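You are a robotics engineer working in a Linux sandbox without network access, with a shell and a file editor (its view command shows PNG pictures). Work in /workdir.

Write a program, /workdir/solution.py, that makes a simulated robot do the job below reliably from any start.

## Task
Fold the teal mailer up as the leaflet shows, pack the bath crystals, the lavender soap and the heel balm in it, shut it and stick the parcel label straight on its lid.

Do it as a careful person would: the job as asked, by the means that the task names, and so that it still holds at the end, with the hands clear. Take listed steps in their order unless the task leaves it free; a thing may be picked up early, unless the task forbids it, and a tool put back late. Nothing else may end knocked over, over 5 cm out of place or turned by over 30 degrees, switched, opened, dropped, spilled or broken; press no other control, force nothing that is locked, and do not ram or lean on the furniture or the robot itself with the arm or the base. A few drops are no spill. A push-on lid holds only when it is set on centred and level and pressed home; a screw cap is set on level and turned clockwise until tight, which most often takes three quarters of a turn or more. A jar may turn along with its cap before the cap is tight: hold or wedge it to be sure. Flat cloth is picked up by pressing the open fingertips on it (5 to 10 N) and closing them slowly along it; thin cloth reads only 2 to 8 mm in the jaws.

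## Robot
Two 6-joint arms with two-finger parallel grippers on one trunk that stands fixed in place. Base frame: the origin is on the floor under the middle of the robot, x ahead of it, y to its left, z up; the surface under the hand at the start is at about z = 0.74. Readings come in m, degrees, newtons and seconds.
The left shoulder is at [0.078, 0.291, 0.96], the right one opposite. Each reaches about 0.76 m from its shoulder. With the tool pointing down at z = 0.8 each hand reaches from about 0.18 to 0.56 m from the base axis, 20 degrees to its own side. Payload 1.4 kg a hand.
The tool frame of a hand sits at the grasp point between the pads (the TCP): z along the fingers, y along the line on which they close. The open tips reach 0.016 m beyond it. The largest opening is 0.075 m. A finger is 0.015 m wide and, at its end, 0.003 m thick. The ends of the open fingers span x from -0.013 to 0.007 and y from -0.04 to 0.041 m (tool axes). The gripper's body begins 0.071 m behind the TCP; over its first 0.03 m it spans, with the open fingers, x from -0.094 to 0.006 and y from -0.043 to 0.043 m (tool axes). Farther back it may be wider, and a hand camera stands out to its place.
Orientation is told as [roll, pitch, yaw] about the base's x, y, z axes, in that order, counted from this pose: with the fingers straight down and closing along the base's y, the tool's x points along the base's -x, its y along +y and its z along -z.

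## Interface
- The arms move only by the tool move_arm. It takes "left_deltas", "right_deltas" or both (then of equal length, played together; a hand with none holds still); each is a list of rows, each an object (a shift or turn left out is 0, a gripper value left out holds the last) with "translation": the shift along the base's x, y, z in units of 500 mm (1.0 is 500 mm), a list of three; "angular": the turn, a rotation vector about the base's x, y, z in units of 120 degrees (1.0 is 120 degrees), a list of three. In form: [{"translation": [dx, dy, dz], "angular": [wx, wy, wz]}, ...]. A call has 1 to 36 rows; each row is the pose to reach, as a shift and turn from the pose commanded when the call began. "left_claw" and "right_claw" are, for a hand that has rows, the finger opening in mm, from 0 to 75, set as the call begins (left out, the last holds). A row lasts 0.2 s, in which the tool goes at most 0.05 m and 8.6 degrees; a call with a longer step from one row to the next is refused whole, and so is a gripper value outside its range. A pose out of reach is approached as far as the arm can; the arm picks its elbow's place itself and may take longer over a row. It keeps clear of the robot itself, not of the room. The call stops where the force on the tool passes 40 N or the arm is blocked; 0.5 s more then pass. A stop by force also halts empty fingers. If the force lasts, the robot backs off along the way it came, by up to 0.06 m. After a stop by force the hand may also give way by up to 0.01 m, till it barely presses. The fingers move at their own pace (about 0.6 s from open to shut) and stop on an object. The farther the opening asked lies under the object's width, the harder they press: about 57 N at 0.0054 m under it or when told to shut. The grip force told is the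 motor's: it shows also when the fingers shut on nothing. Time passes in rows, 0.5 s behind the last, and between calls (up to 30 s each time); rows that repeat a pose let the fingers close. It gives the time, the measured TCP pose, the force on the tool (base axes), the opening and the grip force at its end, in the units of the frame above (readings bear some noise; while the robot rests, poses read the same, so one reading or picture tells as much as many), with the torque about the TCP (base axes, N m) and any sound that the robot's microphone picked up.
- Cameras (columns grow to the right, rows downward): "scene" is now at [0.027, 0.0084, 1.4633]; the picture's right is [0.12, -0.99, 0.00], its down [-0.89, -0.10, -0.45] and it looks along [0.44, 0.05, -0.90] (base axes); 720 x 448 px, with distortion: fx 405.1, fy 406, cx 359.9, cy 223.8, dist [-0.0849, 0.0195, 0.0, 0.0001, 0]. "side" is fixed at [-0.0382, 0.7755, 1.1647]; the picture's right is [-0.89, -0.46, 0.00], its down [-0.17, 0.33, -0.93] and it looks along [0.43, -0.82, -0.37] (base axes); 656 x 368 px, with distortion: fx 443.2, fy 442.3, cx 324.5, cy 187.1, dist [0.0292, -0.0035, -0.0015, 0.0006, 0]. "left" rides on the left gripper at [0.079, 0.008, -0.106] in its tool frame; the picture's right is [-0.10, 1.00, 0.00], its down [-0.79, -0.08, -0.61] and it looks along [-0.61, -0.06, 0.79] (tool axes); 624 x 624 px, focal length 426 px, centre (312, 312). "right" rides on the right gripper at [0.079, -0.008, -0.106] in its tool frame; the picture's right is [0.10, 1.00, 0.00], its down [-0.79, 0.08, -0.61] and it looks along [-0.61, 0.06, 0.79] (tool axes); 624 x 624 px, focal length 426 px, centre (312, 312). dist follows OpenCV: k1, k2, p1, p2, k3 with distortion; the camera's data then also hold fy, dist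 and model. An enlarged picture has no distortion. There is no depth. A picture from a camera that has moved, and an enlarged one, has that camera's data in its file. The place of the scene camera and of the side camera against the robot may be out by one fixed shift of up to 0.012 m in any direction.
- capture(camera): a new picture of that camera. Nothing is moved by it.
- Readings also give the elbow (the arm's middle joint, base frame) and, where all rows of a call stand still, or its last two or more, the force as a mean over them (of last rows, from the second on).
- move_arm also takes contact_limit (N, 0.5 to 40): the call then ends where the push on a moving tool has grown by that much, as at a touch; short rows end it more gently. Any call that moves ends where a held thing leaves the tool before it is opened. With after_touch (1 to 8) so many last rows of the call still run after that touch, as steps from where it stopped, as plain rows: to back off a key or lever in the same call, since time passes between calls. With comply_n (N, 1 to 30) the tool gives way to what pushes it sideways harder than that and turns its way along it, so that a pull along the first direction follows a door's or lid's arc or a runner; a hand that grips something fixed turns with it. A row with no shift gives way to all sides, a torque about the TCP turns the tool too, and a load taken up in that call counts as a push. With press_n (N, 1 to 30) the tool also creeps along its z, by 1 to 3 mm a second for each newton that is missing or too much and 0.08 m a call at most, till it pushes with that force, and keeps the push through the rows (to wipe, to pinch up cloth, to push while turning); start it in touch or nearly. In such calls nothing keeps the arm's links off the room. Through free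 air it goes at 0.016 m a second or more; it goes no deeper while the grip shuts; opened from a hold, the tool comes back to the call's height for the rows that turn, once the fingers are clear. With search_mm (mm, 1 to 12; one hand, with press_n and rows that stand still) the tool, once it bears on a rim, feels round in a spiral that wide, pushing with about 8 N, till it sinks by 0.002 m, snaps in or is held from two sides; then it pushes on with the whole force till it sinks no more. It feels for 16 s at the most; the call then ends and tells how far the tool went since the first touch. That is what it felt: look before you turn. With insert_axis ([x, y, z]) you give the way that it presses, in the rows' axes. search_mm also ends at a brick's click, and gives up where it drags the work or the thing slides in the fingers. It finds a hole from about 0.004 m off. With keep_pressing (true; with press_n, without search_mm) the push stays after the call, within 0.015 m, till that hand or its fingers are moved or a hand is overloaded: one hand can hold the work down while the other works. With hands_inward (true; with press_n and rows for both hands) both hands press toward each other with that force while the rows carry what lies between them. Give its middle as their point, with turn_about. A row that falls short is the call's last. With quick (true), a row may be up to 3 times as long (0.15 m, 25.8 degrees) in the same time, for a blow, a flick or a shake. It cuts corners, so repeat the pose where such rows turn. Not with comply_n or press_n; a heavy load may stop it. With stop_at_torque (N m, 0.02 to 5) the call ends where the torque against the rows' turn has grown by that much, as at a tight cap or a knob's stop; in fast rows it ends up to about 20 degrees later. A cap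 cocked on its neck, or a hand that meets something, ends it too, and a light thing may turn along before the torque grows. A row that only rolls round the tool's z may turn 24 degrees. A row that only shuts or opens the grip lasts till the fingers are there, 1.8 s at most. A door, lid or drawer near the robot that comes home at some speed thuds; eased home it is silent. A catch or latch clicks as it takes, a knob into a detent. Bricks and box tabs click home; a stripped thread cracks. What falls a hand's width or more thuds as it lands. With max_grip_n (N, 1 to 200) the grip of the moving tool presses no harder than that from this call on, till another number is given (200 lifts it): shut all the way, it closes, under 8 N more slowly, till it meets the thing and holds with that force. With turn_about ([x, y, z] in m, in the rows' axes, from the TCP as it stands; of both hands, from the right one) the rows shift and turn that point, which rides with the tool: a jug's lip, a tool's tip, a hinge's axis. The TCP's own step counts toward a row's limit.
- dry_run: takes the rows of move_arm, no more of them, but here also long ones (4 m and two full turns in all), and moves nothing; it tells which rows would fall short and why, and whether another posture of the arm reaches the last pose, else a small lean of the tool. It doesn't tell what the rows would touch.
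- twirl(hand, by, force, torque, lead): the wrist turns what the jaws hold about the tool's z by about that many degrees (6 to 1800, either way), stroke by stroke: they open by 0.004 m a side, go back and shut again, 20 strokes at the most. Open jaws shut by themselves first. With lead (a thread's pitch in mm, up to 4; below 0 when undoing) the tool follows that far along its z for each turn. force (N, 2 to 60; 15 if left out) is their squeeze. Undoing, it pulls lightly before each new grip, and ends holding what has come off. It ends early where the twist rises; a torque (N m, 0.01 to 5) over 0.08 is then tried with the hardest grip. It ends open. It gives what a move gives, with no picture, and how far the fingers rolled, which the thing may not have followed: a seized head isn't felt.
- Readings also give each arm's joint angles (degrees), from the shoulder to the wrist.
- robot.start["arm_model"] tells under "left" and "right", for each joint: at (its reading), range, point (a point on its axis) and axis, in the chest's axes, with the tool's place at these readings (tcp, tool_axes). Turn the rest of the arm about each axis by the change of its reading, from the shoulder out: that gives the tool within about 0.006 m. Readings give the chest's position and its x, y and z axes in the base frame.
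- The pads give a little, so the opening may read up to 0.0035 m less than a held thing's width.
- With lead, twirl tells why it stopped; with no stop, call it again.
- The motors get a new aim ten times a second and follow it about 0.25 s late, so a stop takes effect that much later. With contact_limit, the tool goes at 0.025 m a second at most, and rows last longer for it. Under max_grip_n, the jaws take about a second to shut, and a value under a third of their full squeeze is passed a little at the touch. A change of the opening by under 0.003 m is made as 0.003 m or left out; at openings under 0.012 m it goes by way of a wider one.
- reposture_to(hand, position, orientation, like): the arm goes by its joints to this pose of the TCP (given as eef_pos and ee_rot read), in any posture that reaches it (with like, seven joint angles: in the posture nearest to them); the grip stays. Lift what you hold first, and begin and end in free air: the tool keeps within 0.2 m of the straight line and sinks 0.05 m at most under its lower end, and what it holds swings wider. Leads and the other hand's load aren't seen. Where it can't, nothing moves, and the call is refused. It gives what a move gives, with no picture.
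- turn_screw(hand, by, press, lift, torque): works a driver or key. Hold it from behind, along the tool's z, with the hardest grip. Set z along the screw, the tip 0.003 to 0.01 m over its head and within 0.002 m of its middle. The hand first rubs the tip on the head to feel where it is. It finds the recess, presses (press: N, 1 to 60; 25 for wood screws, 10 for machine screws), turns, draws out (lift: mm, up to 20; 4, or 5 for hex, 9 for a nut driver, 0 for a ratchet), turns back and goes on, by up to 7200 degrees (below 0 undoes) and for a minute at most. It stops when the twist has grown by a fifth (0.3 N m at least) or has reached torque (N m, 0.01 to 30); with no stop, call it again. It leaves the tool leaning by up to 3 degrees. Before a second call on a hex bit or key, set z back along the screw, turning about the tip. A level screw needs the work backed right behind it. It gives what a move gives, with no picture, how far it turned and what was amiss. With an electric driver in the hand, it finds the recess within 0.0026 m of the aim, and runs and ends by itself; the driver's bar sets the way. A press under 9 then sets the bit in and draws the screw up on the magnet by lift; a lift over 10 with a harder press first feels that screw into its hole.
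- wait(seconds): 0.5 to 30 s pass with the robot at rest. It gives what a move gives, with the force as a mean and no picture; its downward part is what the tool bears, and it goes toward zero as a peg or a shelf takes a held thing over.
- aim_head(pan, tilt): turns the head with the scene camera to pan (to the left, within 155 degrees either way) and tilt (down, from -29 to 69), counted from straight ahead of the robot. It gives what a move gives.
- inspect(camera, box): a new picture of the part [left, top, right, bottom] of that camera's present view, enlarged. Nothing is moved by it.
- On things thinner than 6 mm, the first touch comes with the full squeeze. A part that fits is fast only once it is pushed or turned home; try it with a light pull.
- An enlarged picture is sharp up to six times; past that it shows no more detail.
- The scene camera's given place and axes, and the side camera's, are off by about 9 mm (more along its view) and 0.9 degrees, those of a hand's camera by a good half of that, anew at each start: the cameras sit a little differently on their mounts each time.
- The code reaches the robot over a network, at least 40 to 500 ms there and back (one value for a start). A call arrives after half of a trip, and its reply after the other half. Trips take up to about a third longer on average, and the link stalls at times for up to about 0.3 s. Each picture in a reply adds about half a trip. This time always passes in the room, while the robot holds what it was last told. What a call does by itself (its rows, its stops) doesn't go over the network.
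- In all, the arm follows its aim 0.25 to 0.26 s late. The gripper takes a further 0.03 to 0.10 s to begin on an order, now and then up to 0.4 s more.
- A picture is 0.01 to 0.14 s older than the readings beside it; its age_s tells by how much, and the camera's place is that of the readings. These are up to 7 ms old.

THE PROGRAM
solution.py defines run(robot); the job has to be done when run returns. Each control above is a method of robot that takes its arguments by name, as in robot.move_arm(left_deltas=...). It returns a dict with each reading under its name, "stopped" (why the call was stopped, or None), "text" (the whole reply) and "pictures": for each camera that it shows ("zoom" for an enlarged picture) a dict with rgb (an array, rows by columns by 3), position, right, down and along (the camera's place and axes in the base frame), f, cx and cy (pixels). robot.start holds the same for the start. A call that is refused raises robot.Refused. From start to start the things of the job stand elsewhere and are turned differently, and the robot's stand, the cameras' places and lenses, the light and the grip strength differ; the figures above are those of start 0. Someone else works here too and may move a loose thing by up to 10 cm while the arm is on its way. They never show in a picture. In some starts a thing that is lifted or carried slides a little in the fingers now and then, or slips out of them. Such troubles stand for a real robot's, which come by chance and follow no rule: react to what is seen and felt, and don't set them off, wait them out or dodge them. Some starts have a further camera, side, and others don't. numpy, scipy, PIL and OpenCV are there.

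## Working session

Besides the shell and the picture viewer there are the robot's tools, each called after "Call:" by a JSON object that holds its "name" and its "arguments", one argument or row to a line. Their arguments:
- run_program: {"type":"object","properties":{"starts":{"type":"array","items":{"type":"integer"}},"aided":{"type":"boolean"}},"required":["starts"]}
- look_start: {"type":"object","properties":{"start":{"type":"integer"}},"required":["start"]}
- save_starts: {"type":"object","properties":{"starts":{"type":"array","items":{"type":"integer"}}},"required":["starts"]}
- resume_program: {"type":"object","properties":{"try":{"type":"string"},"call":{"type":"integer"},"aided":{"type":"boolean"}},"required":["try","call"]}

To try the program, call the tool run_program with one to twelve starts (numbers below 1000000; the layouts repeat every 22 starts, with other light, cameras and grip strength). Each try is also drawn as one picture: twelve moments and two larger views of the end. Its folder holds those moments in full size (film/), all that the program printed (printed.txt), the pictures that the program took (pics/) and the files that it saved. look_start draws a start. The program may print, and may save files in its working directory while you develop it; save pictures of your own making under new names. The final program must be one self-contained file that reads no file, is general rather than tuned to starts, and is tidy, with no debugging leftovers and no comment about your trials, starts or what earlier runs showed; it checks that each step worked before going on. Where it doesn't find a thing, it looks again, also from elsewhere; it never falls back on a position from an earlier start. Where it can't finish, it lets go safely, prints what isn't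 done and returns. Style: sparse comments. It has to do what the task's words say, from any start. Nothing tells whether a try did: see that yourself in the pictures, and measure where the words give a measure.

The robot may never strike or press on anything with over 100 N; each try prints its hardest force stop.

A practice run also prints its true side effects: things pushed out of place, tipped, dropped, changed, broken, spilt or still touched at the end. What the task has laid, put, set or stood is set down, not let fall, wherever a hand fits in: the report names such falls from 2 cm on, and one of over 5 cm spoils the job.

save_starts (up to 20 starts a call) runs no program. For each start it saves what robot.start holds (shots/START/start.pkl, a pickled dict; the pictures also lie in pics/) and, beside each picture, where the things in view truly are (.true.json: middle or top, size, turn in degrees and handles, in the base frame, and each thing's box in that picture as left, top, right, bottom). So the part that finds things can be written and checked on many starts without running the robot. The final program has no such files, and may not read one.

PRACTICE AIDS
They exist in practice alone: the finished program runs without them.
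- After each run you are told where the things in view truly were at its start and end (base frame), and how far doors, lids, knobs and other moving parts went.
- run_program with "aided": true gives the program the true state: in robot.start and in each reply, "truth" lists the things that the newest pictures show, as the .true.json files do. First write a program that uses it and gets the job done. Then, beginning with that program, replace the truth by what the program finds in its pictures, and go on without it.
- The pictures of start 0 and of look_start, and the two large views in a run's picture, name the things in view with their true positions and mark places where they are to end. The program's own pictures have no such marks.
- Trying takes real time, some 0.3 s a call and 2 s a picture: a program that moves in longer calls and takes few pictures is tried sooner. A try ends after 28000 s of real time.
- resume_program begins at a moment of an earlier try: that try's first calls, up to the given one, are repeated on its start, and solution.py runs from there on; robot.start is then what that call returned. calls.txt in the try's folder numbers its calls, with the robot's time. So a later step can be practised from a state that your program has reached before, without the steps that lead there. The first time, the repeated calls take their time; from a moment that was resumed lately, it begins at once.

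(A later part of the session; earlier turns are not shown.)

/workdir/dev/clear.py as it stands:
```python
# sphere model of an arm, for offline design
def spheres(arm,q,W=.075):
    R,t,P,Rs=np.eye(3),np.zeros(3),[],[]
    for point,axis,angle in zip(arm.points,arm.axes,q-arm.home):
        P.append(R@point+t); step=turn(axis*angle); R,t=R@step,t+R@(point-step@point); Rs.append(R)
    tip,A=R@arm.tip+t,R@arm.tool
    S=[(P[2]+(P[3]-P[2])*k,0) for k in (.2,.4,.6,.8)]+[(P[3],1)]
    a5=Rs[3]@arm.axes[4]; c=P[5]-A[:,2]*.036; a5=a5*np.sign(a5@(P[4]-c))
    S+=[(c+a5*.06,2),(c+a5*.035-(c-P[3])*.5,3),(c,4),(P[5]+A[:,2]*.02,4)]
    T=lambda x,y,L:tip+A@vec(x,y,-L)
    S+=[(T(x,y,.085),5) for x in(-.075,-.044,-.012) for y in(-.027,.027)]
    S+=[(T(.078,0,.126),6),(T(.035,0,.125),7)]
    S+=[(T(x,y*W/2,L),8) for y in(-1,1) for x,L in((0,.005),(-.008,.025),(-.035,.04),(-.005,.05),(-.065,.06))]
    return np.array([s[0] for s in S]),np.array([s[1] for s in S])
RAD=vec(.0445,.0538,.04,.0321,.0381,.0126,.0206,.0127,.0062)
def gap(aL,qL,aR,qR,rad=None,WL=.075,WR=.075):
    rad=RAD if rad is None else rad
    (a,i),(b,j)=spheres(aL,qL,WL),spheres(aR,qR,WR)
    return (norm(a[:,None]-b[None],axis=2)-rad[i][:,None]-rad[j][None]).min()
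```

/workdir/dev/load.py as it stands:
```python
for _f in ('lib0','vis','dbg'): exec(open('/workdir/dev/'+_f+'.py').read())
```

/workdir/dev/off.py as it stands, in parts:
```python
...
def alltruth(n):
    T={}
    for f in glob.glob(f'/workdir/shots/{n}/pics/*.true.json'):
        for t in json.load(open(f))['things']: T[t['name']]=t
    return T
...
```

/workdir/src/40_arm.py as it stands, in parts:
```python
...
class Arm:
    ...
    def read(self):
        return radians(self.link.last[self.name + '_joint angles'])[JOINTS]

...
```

```bash
cd /workdir; cat src/60_fold.py dev/devrun.py; cat dev/e.py
```

```text
def crease_moment(angle, length):
    return length * (.22 + .013 * angle)


class Folder(Cell):
    def way(self, u, v, z=0):
        return yawed(self.state['yaw']) @ vec(u, v, z)

    def rise(self, arm, height=.13, opening=None):
        p, R = arm.pose(arm.goal)
        if arm.load.any():
            arm.push((p, R))
        if p[2] < TABLE + height:
            arm.line((vec(p[0], p[1], TABLE + height), R), opening=opening, tolerance=.02)

    def hover(self, arm, p, R, opening=None, height=.13):
        """Come down on a pose from above."""
        self.rise(arm, height)
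        arm.swing(vec(p[0], p[1], max(p[2], TABLE + height)), R, opening)
        arm.line((p, R))

    def land(self, arm, p, R, opening):
        self.hover(arm, p + UP * .015, R, opening)
        if not arm.touch(p - UP * .012, R):
            raise Trouble('the card was not felt under the fingers')

    def hold(self, arm, p, R, opening=.075, force=14):
        """Pin the card to the table until this hand is moved again."""
        self.land(arm, p, R, opening)
        arm.push((*arm.pose(), -UP * force * .8))
        arm.stay(4, press_n=force, keep_pressing=True, insert_axis=[0, 0, -1])

    def slide(self, x, y, yaw):
        """Drag the flat blank to a place, with the fingertips of each hand on a side wall."""
        for side, arm in self.arms.items():
            self.land(arm, self.at(-.03, .135 * side, CARD), self.axes(0, 12), .05)
        origin, spin = self.at(0, 0), yaw - self.state['yaw']
        shift = vec(x, y, TABLE) - origin
        count = int((norm(shift) + .14 * abs(radians(spin))) / .005) + 1
        plans = {}
        for arm in self.arms.values():
            p, R = arm.pose()
            path = [(origin + shift * k + yawed(spin * k) @ (p - origin), yawed(spin * k) @ R) for k in np.linspace(0, 1, count + 1)]
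            q, plan = arm.goal, [(arm.goal, -UP * f) for f in (1.5, 3, 4.5, 6)]
            for k, ((p0, _), (p1, R1)) in enumerate(zip(path, path[1:])):
                q = arm.solve(p1, R1, q)
                plan.append((q, -UP * 6 + unit(p1 - p0) * min(k + 1, 2)))
            plans[arm] = plan + [(q, plan[-1][1] * f) for f in (1, 1, .6, .3, 0)]
        self.link.play(plans)
        self.state.update(x=x, y=y, yaw=yaw)
        for arm in self.arms.values():
            self.rise(arm)

    def track(self, pics, loose=(), sigma=(.01, .01, 3), reaches=(16, 10, 6, 4, 3)):
        """Update the mailer's place, and the angles of the loose creases, from pictures."""
        keys = ['x', 'y', 'yaw', *loose]
        start = [self.state.get(key, 0) for key in keys]
        x, cov, share = fit_outline(lambda x: [({**self.state, **dict(zip(keys, x))}, pic) for pic in pics],
                                    start, [*sigma] + [15] * len(loose), reaches)
        self.state.update(zip(keys, x))
        self.note('track', self.state, share)
        return share

    def pry(self, arm, hinge, out, radius, camera_side, lean=np.zeros(3), top=30, strokes=2):
        """Raise a lying panel a little: one fingertip pins its neighbour, the other grips its edge and tilts up."""
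        pivot = hinge - out * (.075 - radius) / 2 + UP * CARD

        def hand(tilt, opening=.075, force=0, lift=0, shift=0):
            R = tool_axes(out * sin(radians(tilt)) - UP * cos(radians(tilt)) + lean, camera_side)
            return pivot + UP * lift + out * shift + R[:, 1] * np.sign(R[:, 1] @ out) * opening / 2, R, -UP * force

        self.hover(arm, *hand(-2, lift=.012)[:2], .075)
        slip = (.075 - radius) / 2
        for _ in range(strokes + 3):
            arm.push(hand(-2), hand(-1, force=20))
            arm.push(*[hand(tilt, radius + .004, 20) for tilt in (-1, -1, -1, -1, 0, 1, 2, 3, 4, 12)], hand(top, radius, 20, shift=slip),
                     step=.004, opening=radius - .02, max_grip_n=17)
            strokes -= arm.width() > radius - .012
            arm.push(hand(top, .075, 12, shift=slip), hand(top - 5, shift=slip), hand(-2, lift=.03), opening=.075, step=.012)
            if strokes == 0:
                break

    def pin(self, side, u, v=.075, force=25):
        """Hold the blank with both fingertips of one hand, which leans away from the other."""
        self.hold(self.arms[side], self.at(u, v * side, CARD + .003), self.axes(-90 * side, 0, -30 * side), force=force)

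    def turn_over(self, arm, hinge, out, radius, length, camera_side, lean, start=16, end=168, tilt=27, dwell=2):
        """Get the outer finger under a raised panel and lay the panel over on its neighbour."""
        opening, r = .04, radius - .011
        along = -out * sin(radians(tilt)) - UP * cos(radians(tilt))
        R = tool_axes(along + lean, camera_side)
        outer = R[:, 1] * np.sign(R[:, 1] @ out) * opening / 2
        axis = np.cross(out, UP)

        def finger(r, angle, past=0, share=0, inward=0):
            frame = turn(axis * radians(angle))
            force = share * crease_moment(angle, length) / r
            return hinge + frame @ out * r + along * past - outer, R, frame @ (UP - out * inward) * force, frame

        self.hover(arm, *finger(radius + .014, 7)[:2], opening)
        past = min(.011, (radius * sin(radians(start)) - .007) / cos(radians(tilt)))
        arm.push(finger(radius + .003, start, past)[:3], step=.006)
        angles = np.linspace(start, end, int((end - start) / 11) + 2)
        arm.follow([finger(radius - .001, a, past, 1, .4) if a < 90 - tilt else finger(r, a, 0, 1) for a in angles])
        self.link.call('wait', seconds=dwell)
        arm.push(*[finger(r, a, 0, share)[:3] for a, share in zip(np.linspace(end, .5 * end, 5), (1, .7, .4, .1, 0))],
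                 finger(radius + .025, .5 * end - 25)[:3], step=.012)

    def twist(self, arm, name, point, peak, dwell=20):
        """Pinch a standing ear from above at a point of the flat blank, and turn it about its crease."""
        def hand(angle, lift=0):
            R, t = placed({**self.state, name: angle})[name]
            along, outward = R @ vec(-np.sign(point[0]), 0, 0), R @ vec(0, np.sign(point[1]), 0)
            return R @ vec(*point, 0) + t - along * lift, tool_axes(along, -outward)

        now = self.state.get(name, 0)
        start = max(now, 30)
        self.hover(arm, hand(now, .04)[0], hand(start)[1], .036)
        arm.line((hand(now)[0], hand(start)[1]), tolerance=.003)
        arm.push(hand(start), step=.004, opening=0, max_grip_n=30)
        arm.follow([(*hand(a), NO_LOAD, yawed(0)) for a in np.linspace(start, peak, int(abs(peak - start) / 25) + 2)[1:]], 5)
        self.link.call('wait', seconds=dwell)
        rest = peak - 55
        arm.push(*[hand(a) for a in np.linspace(peak, rest, 5)], step=.012)
        arm.stay(2, opening=.03)
        arm.line(hand(rest, .06), tolerance=.02)
        self.state[name] = rest

    def clear(self, *arms):
        for arm in arms or self.arms.values():
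            self.rise(arm)
            p, R = arm.pose(arm.goal)
            if self.state.get('back', 0) > 30 and (p - self.at(0, 0)) @ self.way(0, arm.side) < .19:
                arm.line((self.aside(arm, p), R), tolerance=.03)
            self.park(arm)

    def aside(self, arm, p):
        u = min((p - self.at(0, 0)) @ self.way(1, 0), -.02)
        return self.at(u, .2 * arm.side, p[2] - TABLE)

    def back_ear(self, side):
        arm, name = self.arms[side], 'back ear' + SIDES[side]
        self.pry(arm, self.at(.085, .095 * side), self.way(0, side), .054, self.way(-1, 0), self.way(.3, 0))
        self.clear(arm)
        self.pin(-side, .02, .13)
        self.track([self.overview()], [name])
        self.turn_over(arm, self.at(.085, .095 * side), self.way(0, side), .054, .059, self.way(-1, 0), self.way(.25, 0),
                       start=self.state[name], end=152, tilt=33, dwell=20)
        self.state[name] = 90
        self.clear()
        self.track([self.overview()], [name])

    def spot(self, name, u, v, z=0, **angles):
        """Where a point of the flat blank lies now."""
        R, t = placed({**self.state, **angles})[name]
        return R @ vec(u, v, z) + t

    def swing_back(self, side, start, end):
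        """Pinch a folded back ear and turn the back wall up by it."""
        arm, name = self.arms[side], 'back ear' + SIDES[side]

        def hand(angle, down=0):
            return self.spot(name, .093, .134 * side, **{'back': angle, name: 90}), self.axes(0, angle - end + 43), -UP * down

        p, R, _ = hand(start)
        self.hover(arm, p + UP * .045, R, .03, .15)
        arm.line((p, R), tolerance=.003)
        arm.stay(opening=0, max_grip_n=60)
        yield
        arm.push(*[hand(angle, np.interp(angle, (0, 25, 45), (0, 2, 6))) for angle in np.linspace(start, end, 5)], step=.005)
        yield hand
        arm.push(hand(end), opening=.03)
        p, R, _ = hand(end)
        arm.line((p - R[:, 2] * .05, R), tolerance=.02)
        yield

    def raise_back(self, side):
        """The hands take turns; the one of this side ends holding the wall upright and the mailer down."""
        first, second = self.swing_back(-side, 0, 44), self.swing_back(side, 44, 87)
        next(first), next(first), next(second), next(first)
        self.clear(self.arms[-side])
        hand = next(second)
        self.arms[side].push(hand(87, 11))
        self.state['back'] = 87

    def roll(self, side):
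        """The inner finger curls the side wall up and over, the outer one props it, the palm presses the tabs home."""
        arm = self.arms[side]

        def hand(v, z, tilt, opening, inward=0, down=0, lean=.8):
            """The inner fingertip at v and z (mm)."""
            across = self.way(0, side * cos(radians(tilt)), -sin(radians(tilt)))
            R = tool_axes(self.way(lean, -side * sin(radians(tilt)), -cos(radians(tilt))), self.way(-1, 0))
            tip = self.at(.012, side * v / 1000, z / 1000)
            return tip + across * opening / 2000, R, self.way(0, -side * inward, -down), yawed(0), opening / 1000

        def straddle(angle, tilt, down, lean=.8):
            """The inner fingertip on the inner wall, which hangs at this angle below level."""
            v, z = 90 - 45 * cos(radians(angle)), 66 - 45 * sin(radians(angle))
            return hand(v, z, tilt, (99.5 - v) / cos(radians(tilt)), 2.5, down, lean)

        self.hover(arm, *hand(243, 8, 45, 0)[:2], 0)
        arm.push(hand(220, 7, 45, 0)[:2], step=.005)
        arm.follow([hand(214, 22, 45, 0, 1, -1), hand(207, 44, 45, 0, 1, -1.5), hand(193, 69, 45, 20, 1, -1.5),
                    hand(174, 88, 45, 40, 1.5, -1), hand(153, 100, 45, 58, 1.5, -.5), hand(130, 104, 45, 72, 1.5),
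                    hand(108, 101, 45, 72, 2), hand(88, 93, 45, 72, 2, .5), hand(70, 85, 45, 66, 2, 1),
                    hand(54, 78, 35, 57, 2.5, 1.5), straddle(0, 22, 2), straddle(20, 15, 2.5),
                    straddle(40, 10, 2.5), straddle(58, 5, 2, .9), straddle(74, 0, 1.5, 1)], 3)
        clicks = self.link.clicks
        for grip in (9, 6, 4):
            arm.push(hand(90, 18, 0, 9, lean=1)[:3], opening=0, max_grip_n=35)
            arm.push(hand(90, 14, 0, 9, 0, 8, 1)[:3])
            arm.push(hand(90, 12, 0, 9, 0, 10, 1)[:3], max_grip_n=grip)
            arm.stay(3)
            if self.link.clicks > clicks:
                break
        arm.push(hand(86, 7, 0, 16, 0, 11, 1)[:3], opening=.016, max_grip_n=200)
        arm.stay(2)
        self.let_go(arm, .03, UP * .07)

    def clamp(self, side, u=-.005, force=10):
        """Pinch a finished side wall and bear down on it."""
        arm, p, R = self.arms[side], self.at(u, .0947 * side, .04), self.axes(0, 33)
        self.hover(arm, p + UP * .04, R, .035)
        arm.line((p, R), tolerance=.003)
        arm.stay(opening=0, max_grip_n=40)
        arm.push((p, R, -UP * force))

    def let_go(self, arm, opening, away):
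        p, R = arm.pose(arm.goal)
        arm.push((p, R))
        arm.stay(2, opening=opening)
        arm.line((p + away, R), tolerance=.02)

import os, pickle, sys, time, json, traceback
np.set_printoptions(precision=4, suppress=True, linewidth=200)
SHORT={'front wall':'front','back wall':'back','outer wall':'outer','wall top':'top','inner wall':'inner','lid wing':'wing'}
def tname(n):
    n=n[12:]; tag=''
    if n.startswith('left '): n,tag=n[5:],'L'
    if n.startswith('right '): n,tag=n[6:],'R'
    return SHORT.get(n,'tuck' if 'tuck' in n or 'flap' in n else n)+tag
def tstate(truth):
    s={}
    for t in truth:
        if t['name']=='teal mailer': s.update(x=t['centre'][0],y=t['centre'][1],yaw=wrapped(t['yaw']+90),tilt=t['tilt'],z=t['centre'][2]-.741)
        if 'now' in t: s[tname(t['name'])]=t['now']
    return s
ONLY=None
def brief(s):
    o='(%.0f,%.0f,%.1f'%(s['x']*1e3,s['y']*1e3,s['yaw']) if 'x' in s else '('
    if s.get('tilt'): o+=' tilt%d'%s['tilt']
    return o+') '+' '.join('%s=%.0f'%(k.replace('front ear','fe').replace('back ear','be'),v) for k,v in sorted(s.items()) if k not in("x","y","z","yaw","tilt") and abs(v)>1.5 and (ONLY is None or k in ONLY))
_call=Link.call
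def _logged(self,name,**args):
    r=_call(self,name,**args); self.n=getattr(self,'n',0)+1
    if 'truth' in r: self.truth=r['truth']
    job=self.job
    if name=='move_arm' and job.verbose:
        for a in job.arms.values():
            if a.name+'_deltas' in args:
                F=yawed(job.state['yaw']) if job.state else np.eye(3); o=job.at(0,0) if job.state else 0
                L=lambda p:'%.0f,%.0f,%.0f'%tuple(F.T@(p-o)*1e3)
                extra=[l for l in r['text'].split('\n') if not l.startswith(('left_','right_','time_s','chest','head','left joints','right joints','stopped','stops so'))]
                print(self.n,a.name[0],L(a.pose(a.goal)[0]),'at',L(a.pose()[0]),'F%.0f,%.0f,%.0f'%tuple(F.T@a.force()),'w%.1f'%(a.width()*1e3),(r['stopped'] or '')[:120],brief(tstate(getattr(self,'truth',[]))),*extra)
    return r
Link.call=_logged
def _note(self,*w):
    print(' '.join(('%.3f'%x if isinstance(x,float) else brief(x) if isinstance(x,dict) else str(x)) for x in w))
Cell.note=_note
def save(job,name):
    d={k:v for k,v in job.__dict__.items() if k not in('link','arms','shots')}
    arms={s:{k:v for k,v in a.__dict__.items() if k!='link'} for s,a in job.arms.items()}
    pickle.dump((d,arms,job.link.n,job.link.last),open('ck_%s.pkl'%name,'wb'))
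    print('CK',name,job.link.n,'| est',brief(job.state),'| true',brief(tstate(getattr(job.link,'truth',[]))))
def begin(robot,cls):
    if 'arm_model' in robot.start and robot.start['time_s']<.5:
        job=cls(robot); job.link.n=0
    else:
        d,arms,n,last=pickle.load(open('/workdir/runs/'+RESUME,'rb'))
        job=cls.__new__(cls); job.__dict__.update(d); job.link=Link(robot); job.link.n=n; job.arms={}
        if 'left_joint angles' not in robot.start: job.link.last=last
        for s,v in arms.items():
            a=job.arms[s]=Arm.__new__(Arm); a.__dict__.update(v); a.link=job.link; job.link.arms.append(a)
    job.link.job=job; job.verbose=False; job.link.truth=robot.start.get('truth',[])
    return job
def zoom(job,cam='side',P=(0,0,.03),half=110):
    n=int(os.getcwd().split('start')[1].split('_')[0])
    pic=pickle.load(open('/workdir/shots/%d/start.pkl'%(n%22),'rb'))['pictures'][cam] if cam!='scene' else job.scene_pose
    u=project(pic,job.at(*P)); H,W=pic['rgb'].shape[:2]
    job.link.call('inspect',camera=cam,box=[max(0,int(u[0]-half)),max(0,int(u[1]-half*.6)),min(W,int(u[0]+half)),min(H,int(u[1]+half*.6))])
RESUME='061_start0/ck_left.pkl'
ONLY=['topR','outerR','innerR']
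def run(robot):
    job=begin(robot,Folder); L,R=job.arms[1],job.arms[-1]
    job.clamp(1,.005)
    job.verbose=True
    job.roll(-1)
    job.verbose=False
    job.clear(R)
    job.let_go(L,.035,UP*.05)
    job.clear()
    job.state.update({'outerR':90,'topR':90,'innerR':90})
    job.track([job.overview()])
    ONLY[:]=['topR','outerR','innerR','topL','innerL','front','back','lid']
    save(job,'walls')
```

```bash
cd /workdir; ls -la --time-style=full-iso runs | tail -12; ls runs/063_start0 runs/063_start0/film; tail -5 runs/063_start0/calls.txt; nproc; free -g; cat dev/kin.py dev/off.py
```

```text
drwxr-xr-x  4 agent agent 4096 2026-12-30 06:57:19.566976865 +0000 052_start0
drwxr-xr-x  4 agent agent 4096 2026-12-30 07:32:37.566881748 +0000 053_start0
drwxr-xr-x  4 agent agent 4096 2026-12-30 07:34:38.482876318 +0000 054_start0
drwxr-xr-x  4 agent agent 4096 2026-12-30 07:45:10.474847936 +0000 055_start0
drwxr-xr-x  4 agent agent 4096 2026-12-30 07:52:08.562829160 +0000 056_start0
drwxr-xr-x  3 agent agent 4096 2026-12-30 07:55:42.214819565 +0000 057_start0
drwxr-xr-x  4 agent agent 4096 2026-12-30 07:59:53.290808289 +0000 058_start0
drwxr-xr-x  4 agent agent 4096 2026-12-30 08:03:13.606799293 +0000 059_start0
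drwxr-xr-x  4 agent agent 4096 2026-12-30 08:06:51.486789509 +0000 060_start0
drwxr-xr-x  4 agent agent 4096 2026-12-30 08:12:43.986773678 +0000 061_start0
drwxr-xr-x  4 agent agent 4096 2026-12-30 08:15:02.126767474 +0000 062_start4
drwxr-xr-x  4 agent agent 4096 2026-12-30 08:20:27.874752845 +0000 063_start0
runs/063_start0:
calls.txt
ck_walls.pkl
film
film.png
pics
printed.txt
solution.py

runs/063_start0/film:
00_785s.png
01_785s.png
02_827s.png
03_827s.png
04_841s.png
05_841s.png
06_888s.png
07_888s.png
08_916s.png
09_916s.png
10_917s.png
11_917s.png
369 910.9 s move_arm
370 912.7 s move_arm
371 915.1 s move_arm
372 916.0 s move_arm
373 916.3 s capture
2
               total        used        free      shared  buff/cache   available
Mem:               3           0           3           0           0           3
Swap:              0           0           0
# offline kinematic replay: reach, arm-arm gap, table and card clearance
exec(open('/workdir/dev/off.py').read()); exec(open('/workdir/dev/clear.py').read())
LOG={}
def hand_cloud(W):
    P=[];T=[]
    for L in (25,33,42,52,62,72,80):
        xb=np.interp(L,(0,20,40,57,62,80),(-7,-24,-45,-70,-95,-95)); t=np.interp(L,(0,20,33,72),(2,5,8,24))
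        for s in(-1,1):
            for x in np.linspace(xb,7,4):
                for y in (W*500,min(W*500+t,max(43,W*500+12))): P.append((x,s*y,-L)); T.append('finger')
    for L in(80,100,117):
        for x in np.linspace(-94,6,5):
            for y in np.linspace(-43,43,4): P.append((x,y,-L)); T.append('body')
    for x in(60,95):
        for y in(-22,22):
            for L in(111,141): P.append((x,y,-L)); T.append('cam')
    return np.array(P)/1000,np.array(T)
def panel_dist(frame,shape,P):
    R,t=frame; Q=(P-t)@R; a,b=shape,np.roll(shape,-1,0); d=b-a
    k=np.clip(((Q[:,None,:2]-a)*d).sum(2)/(d*d).sum(1),0,1)
    e=norm(Q[:,None,:2]-a-k[...,None]*d,axis=2).min(1)
    e=np.where(in_polygon(shape,Q[:,:2]),0,e)
    return np.hypot(e,Q[:,2])-CARD/2
def card_gaps(a,state,q=None):
    q=a.goal if q is None else q
    p,R=a.pose(q); C,T=hand_cloud(a.W); C=C@R.T+p
    S,i=spheres(a,q,a.W); m=i<5; P=np.r_[C,S[m]]; rad=np.r_[np.zeros(len(C)),RAD[i[m]]]; T=np.r_[T,['wrist']*m.sum()]
    out={}
    for name,fr in placed(state).items():
        d=panel_dist(fr,PANELS[name][3],P)-rad
        for part in('finger','body','cam','wrist'): out[a.name[0]+part+'/'+name]=d[T==part].min()
    out[a.name[0]+'body/table']=(P[T!='finger',2]-rad[T!='finger']).min()-TABLE
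    return out
def _play(self,plans,**o):
    n=len(next(iter(plans.values()))); stop=None; job=self.job
    for a in job.arms.values():
        if a.name+'_claw' in o: a.W=o[a.name+'_claw']/1e3
    if 'contact_limit' in o: n=max(1,n-3); stop='touch'
    LOG['calls']=LOG.get('calls',0)+(n+35)//36
    for k in range(n):
        for a,plan in plans.items():
            a.goal,a.load=plan[k]; a.aim=a.goal
            if 'near' in LOG:
                if job.check:
                    for key,d in card_gaps(a,job.state).items(): LOG['near'][key]=min(LOG['near'].get(key,1),d)
                if job.watch: job.watch(a,*a.pose())
        if 'near' in LOG:
            L,R=job.arms[1],job.arms[-1]; LOG['rows']+=1
            LOG['gap']=min(LOG['gap'],gap(L,L.goal,R,R.goal,WL=L.W,WR=R.W))
    return stop
Link.play=_play
Arm.read=lambda s:s.goal if hasattr(s,'goal') else radians(s.link.last[s.name+'_joint angles'])[JOINTS]
Arm.width=lambda s:s.W+.02
Arm.settle=lambda s,*a:None
Link.call=lambda s,name,**k:s.last
def fake(cls,x=.39,y=0,yaw=0,check=True,**angles):
    LOG.clear()
    job=cls(FakeRobot()); job.link.job=job; job.state=dict(x=x,y=y,yaw=yaw,**angles); job.watch=None; job.check=check
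    job.track=lambda *a,**k:1; job.overview=lambda:None
    for a in job.arms.values(): a.W=.075
    for a in job.arms.values(): job.park(a)
    return job
def step(name,f,lim=.012,skip=()):
    LOG.update(gap=1,rows=0,calls=0,near={})
    try: f(); e=''
    except Trouble as err: e='!! '+str(err)
    near=' '.join('%s=%.0f'%(k,v*1e3) for k,v in sorted(LOG['near'].items(),key=lambda kv:kv[1]) if v<lim and not any(s in k for s in skip))
    print('%-9s gap %3.0f rows %d calls %d %s | %s'%(name,LOG['gap']*1e3,LOG['rows'],LOG['calls'],e,near))
EARS={'front':89,'back':90,'front earL':90,'front earR':90,'back earL':92,'back earR':92}
WALL=lambda t:{'outer'+t:90,'top'+t:80,'inner'+t:100}
BOX={**EARS,**WALL('L'),**WALL('R')}
# offline access to the solution's code
import glob
for _f in sorted(glob.glob('/workdir/src/[1-8]*.py')): exec(compile(open(_f).read(),_f,'exec'))
exec(open('/workdir/dev/devrun.py').read())
class FakeRobot:
    def __init__(s,n=0): s.start=pickle.load(open('/workdir/shots/%d/start.pkl'%n,'rb'))
def loadpic(f):
    p={k:(np.array(v) if isinstance(v,list) else v) for k,v in json.load(open(f[:-4]+'.json')).items()}
    p['rgb']=cv2.imread(f)[...,::-1].copy(); return prepared(p)
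def alltruth(n):
    T={}
    for f in glob.glob(f'/workdir/shots/{n}/pics/*.true.json'):
        for t in json.load(open(f))['things']: T[t['name']]=t
    return T
def overlay(state,pic):
    im=pic['rgb'].copy()
    for name,(R,t) in placed(state).items():
        P=np.c_[PANELS[name][3],np.zeros(len(PANELS[name][3]))]@R.T+t
        if ((P-pic['position'])@pic['along']).min()<.02: continue
        cv2.polylines(im,[np.round((project(pic,P)-.5)*8).astype(np.int32)],True,(255,0,0),1,cv2.LINE_AA,3)
    return im
```

```bash
cd /workdir; python -c "
import json
d=json.load(open('shots/0/pics/000_scene.true.json'))
for t in (d if isinstance(d,list) else d.get('things',d)): print(t)
" | cut -c1-400 | grep -v "mailer's"
```

```text
{'name': 'teal mailer', 'centre': [0.345, 0.034, 0.741], 'size': [0.196, 0.118, 0.003], 'yaw': -94.0, 'tilt': 0, 'foot_top_z': [0.74, 0.743], 'box': [313, 213, 423, 285]}
{'name': 'bath crystals', 'centre': [0.48, 0.276, 0.748], 'size': [0.085, 0.052, 0.016], 'yaw': -140.0, 'tilt': 0, 'foot_top_z': [0.74, 0.756], 'box': [258, 162, 284, 198]}
{'name': 'teal mailer inside', 'top': [0.349, 0.034, 0.743], 'size': [0.152, 0.091], 'yaw': -94.0}
{'name': 'lavender soap', 'centre': [0.407, 0.4, 0.748], 'size': [0.075, 0.048, 0.017], 'yaw': 60.0, 'tilt': 0, 'foot_top_z': [0.74, 0.757], 'box': [176, 181, 218, 219]}
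{'name': 'heel balm', 'centre': [0.299, -0.25, 0.748], 'size': [0.07, 0.04, 0.016], 'yaw': -10.0, 'tilt': 0, 'foot_top_z': [0.74, 0.756], 'box': [503, 264, 531, 306]}
{'name': 'parcel label', 'centre': [0.506, -0.308, 0.815], 'size': [0.076, 0.1, 0.0], 'yaw': -117.0, 'tilt': 0, 'foot_top_z': [0.814, 0.816], 'box': [524, 149, 578, 204]}
{'name': 'teal mailer right front ear', 'centre': [0.249, -0.081, 0.741], 'handles': [[0.252, -0.102, 0.741]], 'moves': 'turns', 'axis': [-1.0, 0.06, 0.0], 'pivot': [0.249, -0.055, 0.741], 'now': -0.0, 'shut_open': [90.0, 0.0], 'box': [411, 286, 443, 319]}
{'name': 'teal mailer right outer wall', 'centre': [0.338, -0.096, 0.741], 'moves': 'turns', 'axis': [-1.0, 0.06, 0.0], 'pivot': [0.339, -0.064, 0.741], 'now': -0.0, 'shut_open': [90.0, 0.0], 'box': [416, 228, 455, 291]}
{'name': 'teal mailer right wall top', 'centre': [0.335, -0.13, 0.741], 'moves': 'turns', 'axis': [-1.0, 0.06, 0.0], 'pivot': [0.336, -0.127, 0.741], 'now': 0.0, 'shut_open': [90.0, 0.0], 'box': [450, 235, 458, 290]}
{'name': 'teal mailer front wall', 'centre': [0.255, 0.04, 0.741], 'moves': 'turns', 'axis': [0.06, 1.0, 0.0], 'pivot': [0.287, 0.038, 0.741], 'now': 0.0, 'shut_open': [90.0, 0.0], 'box': [307, 268, 415, 318]}
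{'name': 'teal mailer left front ear', 'centre': [0.264, 0.161, 0.741], 'handles': [[0.269, 0.181, 0.741]], 'moves': 'turns', 'axis': [1.0, -0.06, 0.0], 'pivot': [0.26, 0.134, 0.741], 'now': -0.0, 'shut_open': [90.0, 0.0], 'box': [281, 265, 315, 298]}
{'name': 'teal mailer left outer wall', 'centre': [0.353, 0.164, 0.741], 'moves': 'turns', 'axis': [1.0, -0.06, 0.0], 'pivot': [0.351, 0.132, 0.741], 'now': -0.0, 'shut_open': [90.0, 0.0], 'box': [281, 208, 327, 268]}
{'name': 'teal mailer right inner wall', 'centre': [0.333, -0.165, 0.741], 'handles': [[0.332, -0.188, 0.741]], 'moves': 'turns', 'axis': [-1.0, 0.06, 0.0], 'pivot': [0.335, -0.134, 0.741], 'now': 0.0, 'shut_open': [90.0, 0.0], 'box': [453, 235, 490, 294]}
{'name': 'teal mailer left wall top', 'centre': [0.356, 0.199, 0.741], 'moves': 'turns', 'axis': [1.0, -0.06, 0.0], 'pivot': [0.355, 0.195, 0.741], 'now': 0.0, 'shut_open': [90.0, 0.0], 'box': [278, 209, 296, 261]}
{'name': 'teal mailer left inner wall', 'centre': [0.358, 0.233, 0.741], 'handles': [[0.359, 0.256, 0.741]], 'moves': 'turns', 'axis': [1.0, -0.06, 0.0], 'pivot': [0.356, 0.202, 0.741], 'now': 0.0, 'shut_open': [90.0, 0.0], 'box': [249, 205, 293, 261]}
{'name': 'teal mailer right back ear', 'centre': [0.427, -0.092, 0.741], 'handles': [[0.422, -0.113, 0.741]], 'moves': 'turns', 'axis': [-1.0, 0.06, 0.0], 'pivot': [0.431, -0.066, 0.741], 'now': 0.0, 'shut_open': [90.0, 0.0], 'box': [421, 207, 450, 232]}
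```

View /workdir/runs/063_start0/film.png

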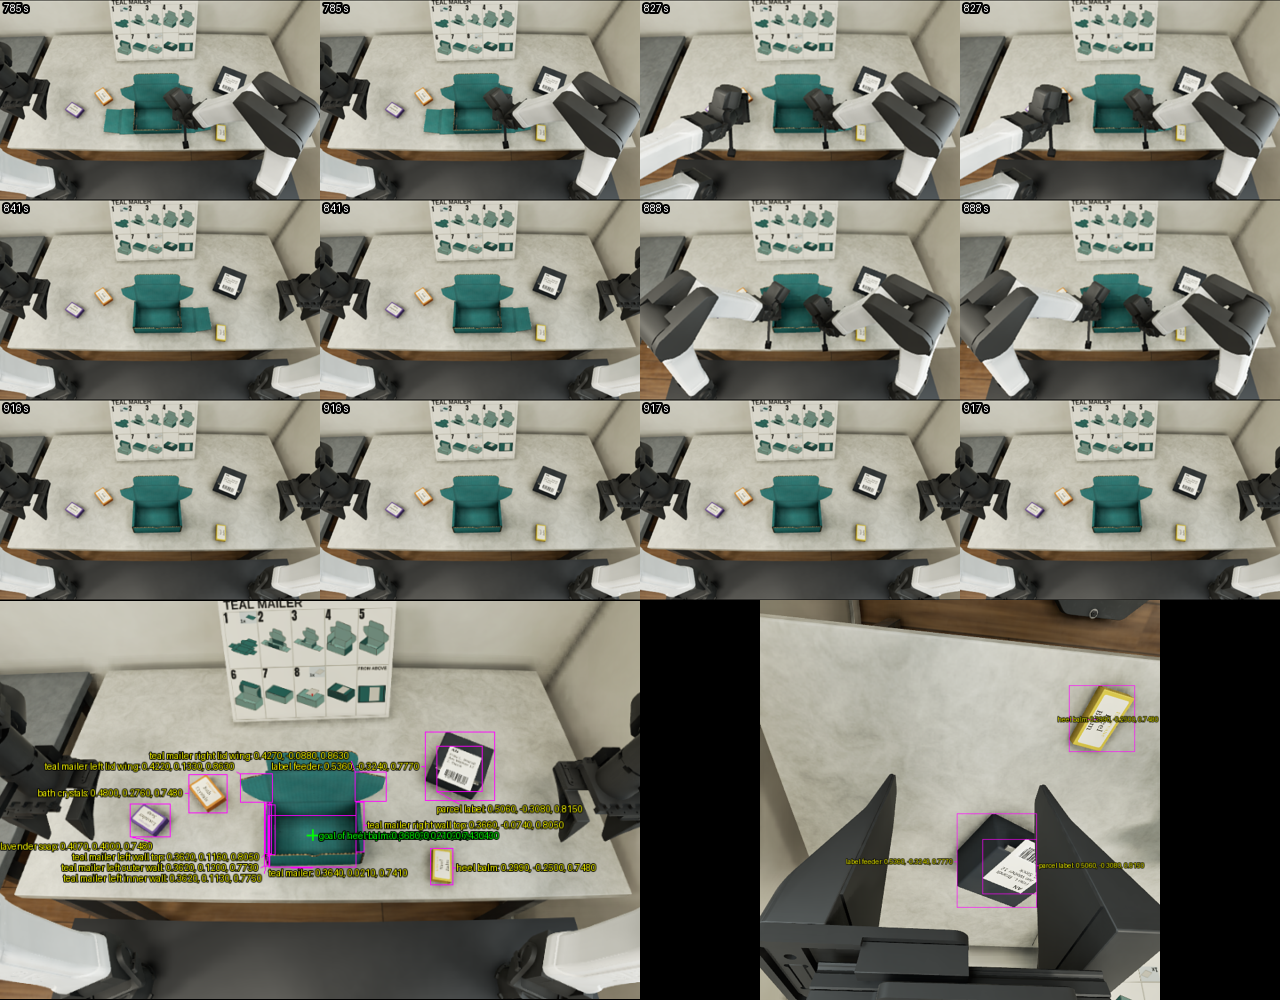

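```bash
cd /workdir; python -c "
import json
d=json.load(open('shots/0/pics/000_scene.true.json'))
for t in d['things'][18:]: print(t)
" | cut -c1-330; cat dev/clear.py dev/lay.py
```

```text
# sphere model of an arm, for offline design
def spheres(arm,q,W=.075):
    R,t,P,Rs=np.eye(3),np.zeros(3),[],[]
    for point,axis,angle in zip(arm.points,arm.axes,q-arm.home):
        P.append(R@point+t); step=turn(axis*angle); R,t=R@step,t+R@(point-step@point); Rs.append(R)
    tip,A=R@arm.tip+t,R@arm.tool
    S=[(P[2]+(P[3]-P[2])*k,0) for k in (.2,.4,.6,.8)]+[(P[3],1)]
    a5=Rs[3]@arm.axes[4]; c=P[5]-A[:,2]*.036; a5=a5*np.sign(a5@(P[4]-c))
    S+=[(c+a5*.06,2),(c+a5*.035-(c-P[3])*.5,3),(c,4),(P[5]+A[:,2]*.02,4)]
    T=lambda x,y,L:tip+A@vec(x,y,-L)
    S+=[(T(x,y,.085),5) for x in(-.075,-.044,-.012) for y in(-.027,.027)]
    S+=[(T(.078,0,.126),6),(T(.035,0,.125),7)]
    S+=[(T(x,y*W/2,L),8) for y in(-1,1) for x,L in((0,.005),(-.008,.025),(-.035,.04),(-.005,.05),(-.065,.06))]
    return np.array([s[0] for s in S]),np.array([s[1] for s in S])
RAD=vec(.0445,.0538,.04,.0321,.0381,.0126,.0206,.0127,.0062)
def gap(aL,qL,aR,qR,rad=None,WL=.075,WR=.075):
    rad=RAD if rad is None else rad
    (a,i),(b,j)=spheres(aL,qL,WL),spheres(aR,qR,WR)
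    return (norm(a[:,None]-b[None],axis=2)-rad[i][:,None]-rad[j][None]).min()
exec(open('/workdir/dev/load.py').read())
import json,glob
def alltruth(n):
    T={}
    for f in glob.glob(f'/workdir/shots/{n}/pics/*.true.json'):
        for t in json.load(open(f))['things']: T[t['name']]=t
    return T
if __name__=='__main__':
  tiles=[]
  for n in range(20):
    T=alltruth(n); st=pickle.load(open(f'shots/{n}/start.pkl','rb'))
    res=.0032; o=A([.5,0,.74])
    im=ortho(st['pictures']['scene'],o,A([0,-1.,0]),A([-1.,0,0]),380,220,res).copy()
    px=lambda P:np.round(np.c_[190-(P[:,1]-o[1])/res,110-(P[:,0]-o[0])/res]).astype(np.int32)
    s=tflat(list(T.values()))
    for name,(R,t) in placed(s).items():
        P=np.c_[PANELS[name][3],np.zeros(len(PANELS[name][3]))]@R.T+t
        cv2.polylines(im,[px(P)],True,(0,255,255),1)
    line=f"{n} M {s['x']:.3f} {s['y']:.3f} {s['yaw']:.0f} z{T['teal mailer']['foot_top_z'][0]} chest{np.round(st['chest position'],3)}"
    for k,c in (('bath crystals',(255,120,0)),('lavender soap',(160,0,255)),('heel balm',(255,255,0)),('parcel label',(255,0,0))):
        if k in T:
            t=T[k]; R=ex([0,0,np.radians(t['yaw'])]); a,b=t['size'][:2]
            P=A([[a,b,0],[a,-b,0],[-a,-b,0],[-a,b,0]])/2@R.T+t['centre']
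            cv2.polylines(im,[px(P)],True,c,2); line+=f" | {t['centre'][0]:.2f} {t['centre'][1]:.2f} {t['yaw']:.0f}"
        else: line+=' | -'
    print(line)
    cv2.putText(im,str(n),(3,16),0,.6,(255,0,0),2); tiles.append(im)
  cv2.imwrite('pics/m.png',np.vstack([np.hstack(tiles[i:i+4]) for i in range(0,20,4)])[...,::-1])
```

```bash
cd /workdir; cat > dev/t.py <<'E'
exec(open('/workdir/dev/off.py').read())
T=alltruth(0)
for k,t in T.items():
    if any(w in k for w in('lid','tuck','flap','feeder','back wall')): print({a:b for a,b in t.items() if a!='box'})
E
python dev/t.py; tail -c 1800 runs/063_start0/printed.txt; python dev/lay.py
```

```text
19,1.0) innerR=36 outerR=90 topR=43
345 r 12,-72,55 at 15,-70,58 F-0,-2,2 w59.8  (363,19,1.0) innerR=36 outerR=90 topR=58
346 r 12,-74,44 at 13,-72,45 F-1,-2,3 w53.9  (363,20,1.0) innerR=37 outerR=90 topR=77
347 r 12,-78,33 at 10,-76,31 F-1,-2,2 w44.0  (363,20,1.0) innerR=36 outerR=90 topR=98
348 r 12,-83,26 at 11,-80,27 F0,-1,4 w32.6  (363,20,1.0) innerR=51 outerR=90 topR=99
349 r 12,-89,23 at 11,-85,26 F-2,-3,6 w23.5  (363,21,1.0) innerR=62 outerR=90 topR=98
350 r 12,-95,18 at 15,-87,26 F-6,-3,9 w21.6  (364,21,1.0) innerR=71 outerR=90 topR=92
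351 r 12,-95,14 at 13,-88,25 F-7,-3,20 w20.7  (364,21,1.0) innerR=75 outerR=90 topR=89
352 r 12,-95,12 at 14,-88,22 F-6,-0,18 w22.0  (364,21,1.0) innerR=75 outerR=90 topR=89
353 r 12,-95,12 at 15,-88,21 F-7,-1,19 w22.0  (364,21,1.0) innerR=75 outerR=89 topR=89
354 r 12,-95,18 at 17,-93,23 F-1,1,-2 w8.8  (364,21,1.0) innerR=109 outerR=90 topR=71
355 r 12,-95,14 at 16,-93,21 F-5,-1,16 w8.8  (364,21,1.0) innerR=109 outerR=90 topR=71
356 r 12,-95,12 at 15,-93,15 F-2,1,15 w9.5  (364,21,1.0) innerR=98 outerR=90 topR=83 heard: click, click
357 r 12,-95,12 at 15,-93,15 F-1,-0,15 w9.5  (364,21,1.0) innerR=97 outerR=90 topR=83
358 r 12,-94,7 at 14,-90,13 F-4,-2,22 w16.5  (364,21,1.0) innerR=90 outerR=90 topR=89
359 r 12,-94,7 at 14,-90,13 F-4,-1,21 w16.5  (364,21,1.0) innerR=90 outerR=90 topR=89
360 r 12,-94,7 at 17,-89,16 F-4,-1,8 w16.5  (364,21,1.0) innerR=90 outerR=90 topR=89
361 r 12,-94,7 at 17,-88,15 F-4,-0,7 w30.4  (364,21,1.0) innerR=90 outerR=90 topR=90
362 r 12,-94,77 at 15,-93,78 F-0,-0,-2 w30.4  (364,21,1.0) innerR=90 outerR=90 topR=90
track (364,22,1.6) innerR=90 outerR=90 topR=90 0.913
CK walls 373 | est (364,22,1.6) back=90 front=90 innerL=90 innerR=90 outerR=90 topL=90 topR=90 | true (364,21,1.0) innerL=100 topL=79 topR=90
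0 M 0.345 0.034 -3 z0.74 chest[ 0.   -0.    0.96] | 0.48 0.28 -140 | 0.41 0.40 60 | 0.30 -0.25 -10 | 0.51 -0.31 -117
1 M 0.469 -0.024 2 z0.74 chest[0.   0.   0.96] | 0.65 0.20 172 | 0.40 0.31 39 | 0.42 -0.33 36 | 0.64 -0.30 -100
2 M 0.460 -0.075 -20 z0.74 chest[0.   0.   0.96] | 0.61 0.22 -6 | 0.46 0.21 101 | 0.33 -0.37 -67 | 0.55 -0.35 -91
3 M 0.436 0.049 -30 z0.74 chest[-0.   -0.    0.96] | 0.62 0.35 -175 | 0.39 0.40 61 | 0.38 -0.28 94 | 0.52 -0.33 -87
4 M 0.464 0.093 34 z0.74 chest[ 0.   -0.    0.96] | 0.66 0.38 33 | 0.53 0.43 -21 | 0.45 -0.18 -79 | 0.68 -0.27 -62
5 M 0.426 0.035 -3 z0.74 chest[-0.    0.    0.96] | 0.58 0.25 -57 | 0.32 0.25 111 | 0.38 -0.25 -150 | 0.45 -0.39 -111
6 M 0.402 0.114 -29 z0.74 chest[-0.   -0.    0.96] | 0.57 0.45 -167 | 0.67 0.30 116 | 0.56 -0.14 -167 | 0.57 -0.28 -122
7 M 0.430 0.100 -27 z0.74 chest[ 0.   -0.    0.96] | 0.45 0.39 62 | 0.65 0.34 -28 | 0.38 -0.38 -79 | 0.54 -0.32 -86
8 M 0.362 0.006 16 z0.74 chest[ 0.   -0.    0.96] | 0.54 0.29 -168 | 0.41 0.43 11 | 0.41 -0.35 74 | 0.53 -0.18 -119
9 M 0.392 0.098 -3 z0.74 chest[ 0.   -0.    0.96] | 0.55 0.48 148 | 0.58 0.33 148 | 0.46 -0.23 -18 | 0.59 -0.29 -50
10 M 0.444 0.053 2 z0.74 chest[-0.   -0.    0.96] | 0.58 0.31 137 | 0.42 0.36 74 | 0.43 -0.25 -126 | 0.55 -0.37 -120
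11 M 0.405 -0.035 -23 z0.74 chest[ 0.   -0.    0.96] | 0.54 0.26 -107 | 0.57 0.36 87 | 0.46 -0.51 0 | 0.65 -0.33 -84
12 M 0.425 0.105 -30 z0.74 chest[0.   0.   0.96] | 0.51 0.41 -57 | 0.34 0.40 -18 | 0.34 -0.21 -136 | 0.49 -0.25 -57
13 M 0.404 -0.062 6 z0.74 chest[-0.    0.    0.96] | 0.57 0.25 -56 | 0.44 0.21 -40 | 0.33 -0.36 -93 | 0.56 -0.29 -108
14 M 0.410 0.072 -13 z0.74 chest[ 0.   -0.    0.96] | 0.46 0.39 -147 | 0.61 0.33 -55 | 0.34 -0.33 -79 | 0.56 -0.23 -118
15 M 0.393 0.082 -5 z0.74 chest[-0.    0.    0.96] | 0.65 0.32 -24 | 0.47 0.39 -75 | 0.45 -0.25 -52 | 0.60 -0.32 -65
16 M 0.459 0.049 -17 z0.74 chest[ 0.   -0.    0.96] | 0.66 0.35 122 | 0.35 0.30 152 | 0.35 -0.33 -159 | 0.54 -0.32 -81
17 M 0.373 0.115 -10 z0.74 chest[-0.   -0.    0.96] | 0.60 0.31 131 | 0.46 0.40 144 | 0.40 -0.21 107 | 0.56 -0.30 -52
18 M 0.428 0.130 7 z0.74 chest[ 0.   -0.    0.96] | 0.66 0.39 46 | 0.40 0.45 -23 | 0.34 -0.20 144 | 0.58 -0.11 -109
19 M 0.397 0.082 7 z0.74 chest[ 0.   -0.    0.96] | 0.61 0.30 31 | 0.36 0.38 139 | 0.46 -0.30 -37 | 0.59 -0.22 -98
```

View /workdir/pics/m.png

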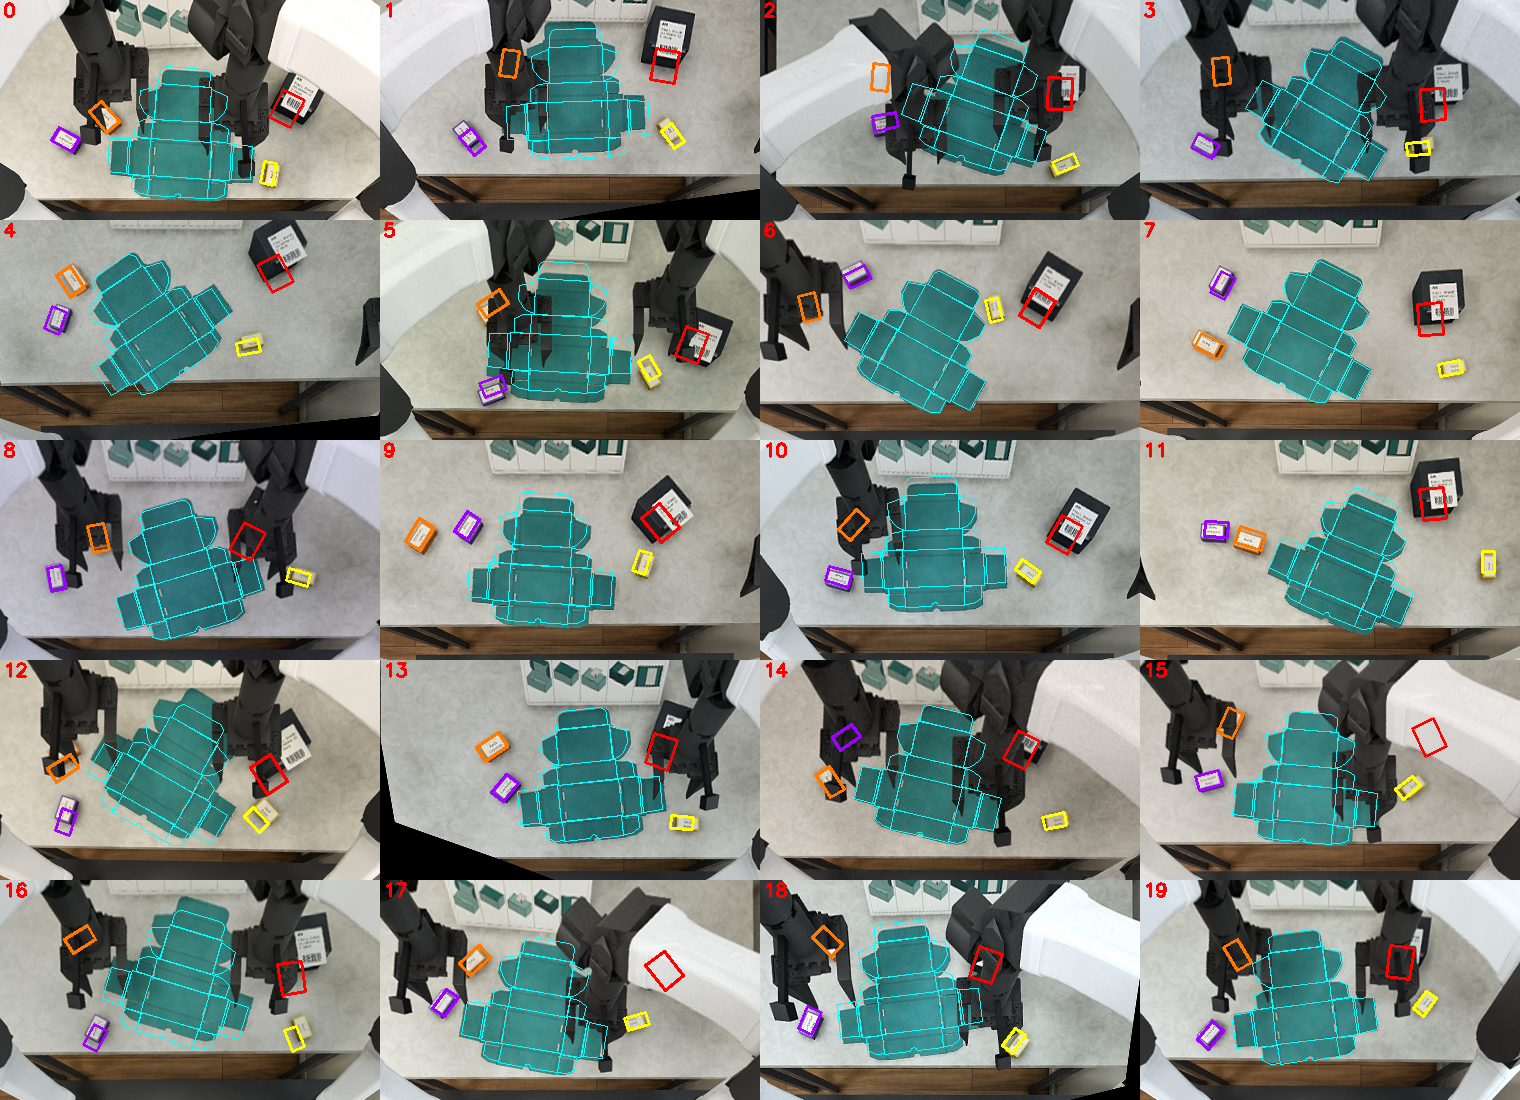

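```bash
cd /workdir; cat > dev/t.py <<'E'
exec(open('/workdir/dev/off.py').read())
seen=set()
for n in range(20):
  T=alltruth(n)
  for k,t in T.items():
    if k not in seen and any(w in k for w in('lid','tuck','flap','feeder','back wall','leaflet')): seen.add(k); print(n,{a:b for a,b in t.items() if a!='box'})
E
python dev/t.py; sed -n 1,200p runs/063_start0/calls.txt | head -3
```

```text
1 {'name': 'teal mailer back wall', 'centre': [0.56, -0.021, 0.741], 'moves': 'turns', 'axis': [0.04, -1.0, 0.0], 'pivot': [0.528, -0.022, 0.741], 'now': 0.0, 'shut_open': [90.0, 0.0]}
1 {'name': 'teal mailer left lid wing', 'centre': [0.645, 0.092, 0.742], 'handles': [[0.657, 0.115, 0.742]], 'moves': 'turns', 'axis': [1.0, 0.04, 0.0], 'pivot': [0.644, 0.069, 0.742], 'now': 0.0, 'shut_open': [90.0, 0.0]}
6 {'name': 'label feeder', 'centre': [0.599, -0.295, 0.777], 'size': [0.12, 0.118, 0.075], 'yaw': -122.0, 'tilt': 0, 'foot_top_z': [0.74, 0.815]}
12 {'name': 'teal mailer right lid wing', 'centre': [0.525, -0.081, 0.741], 'handles': [[0.525, -0.107, 0.741]], 'moves': 'turns', 'axis': [-0.87, 0.5, 0.0], 'pivot': [0.535, -0.059, 0.741], 'now': 0.0, 'shut_open': [90.0, 0.0]}
1 2.7 s move_arm
2 6.1 s move_arm
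3 7.4 s aim_head
```

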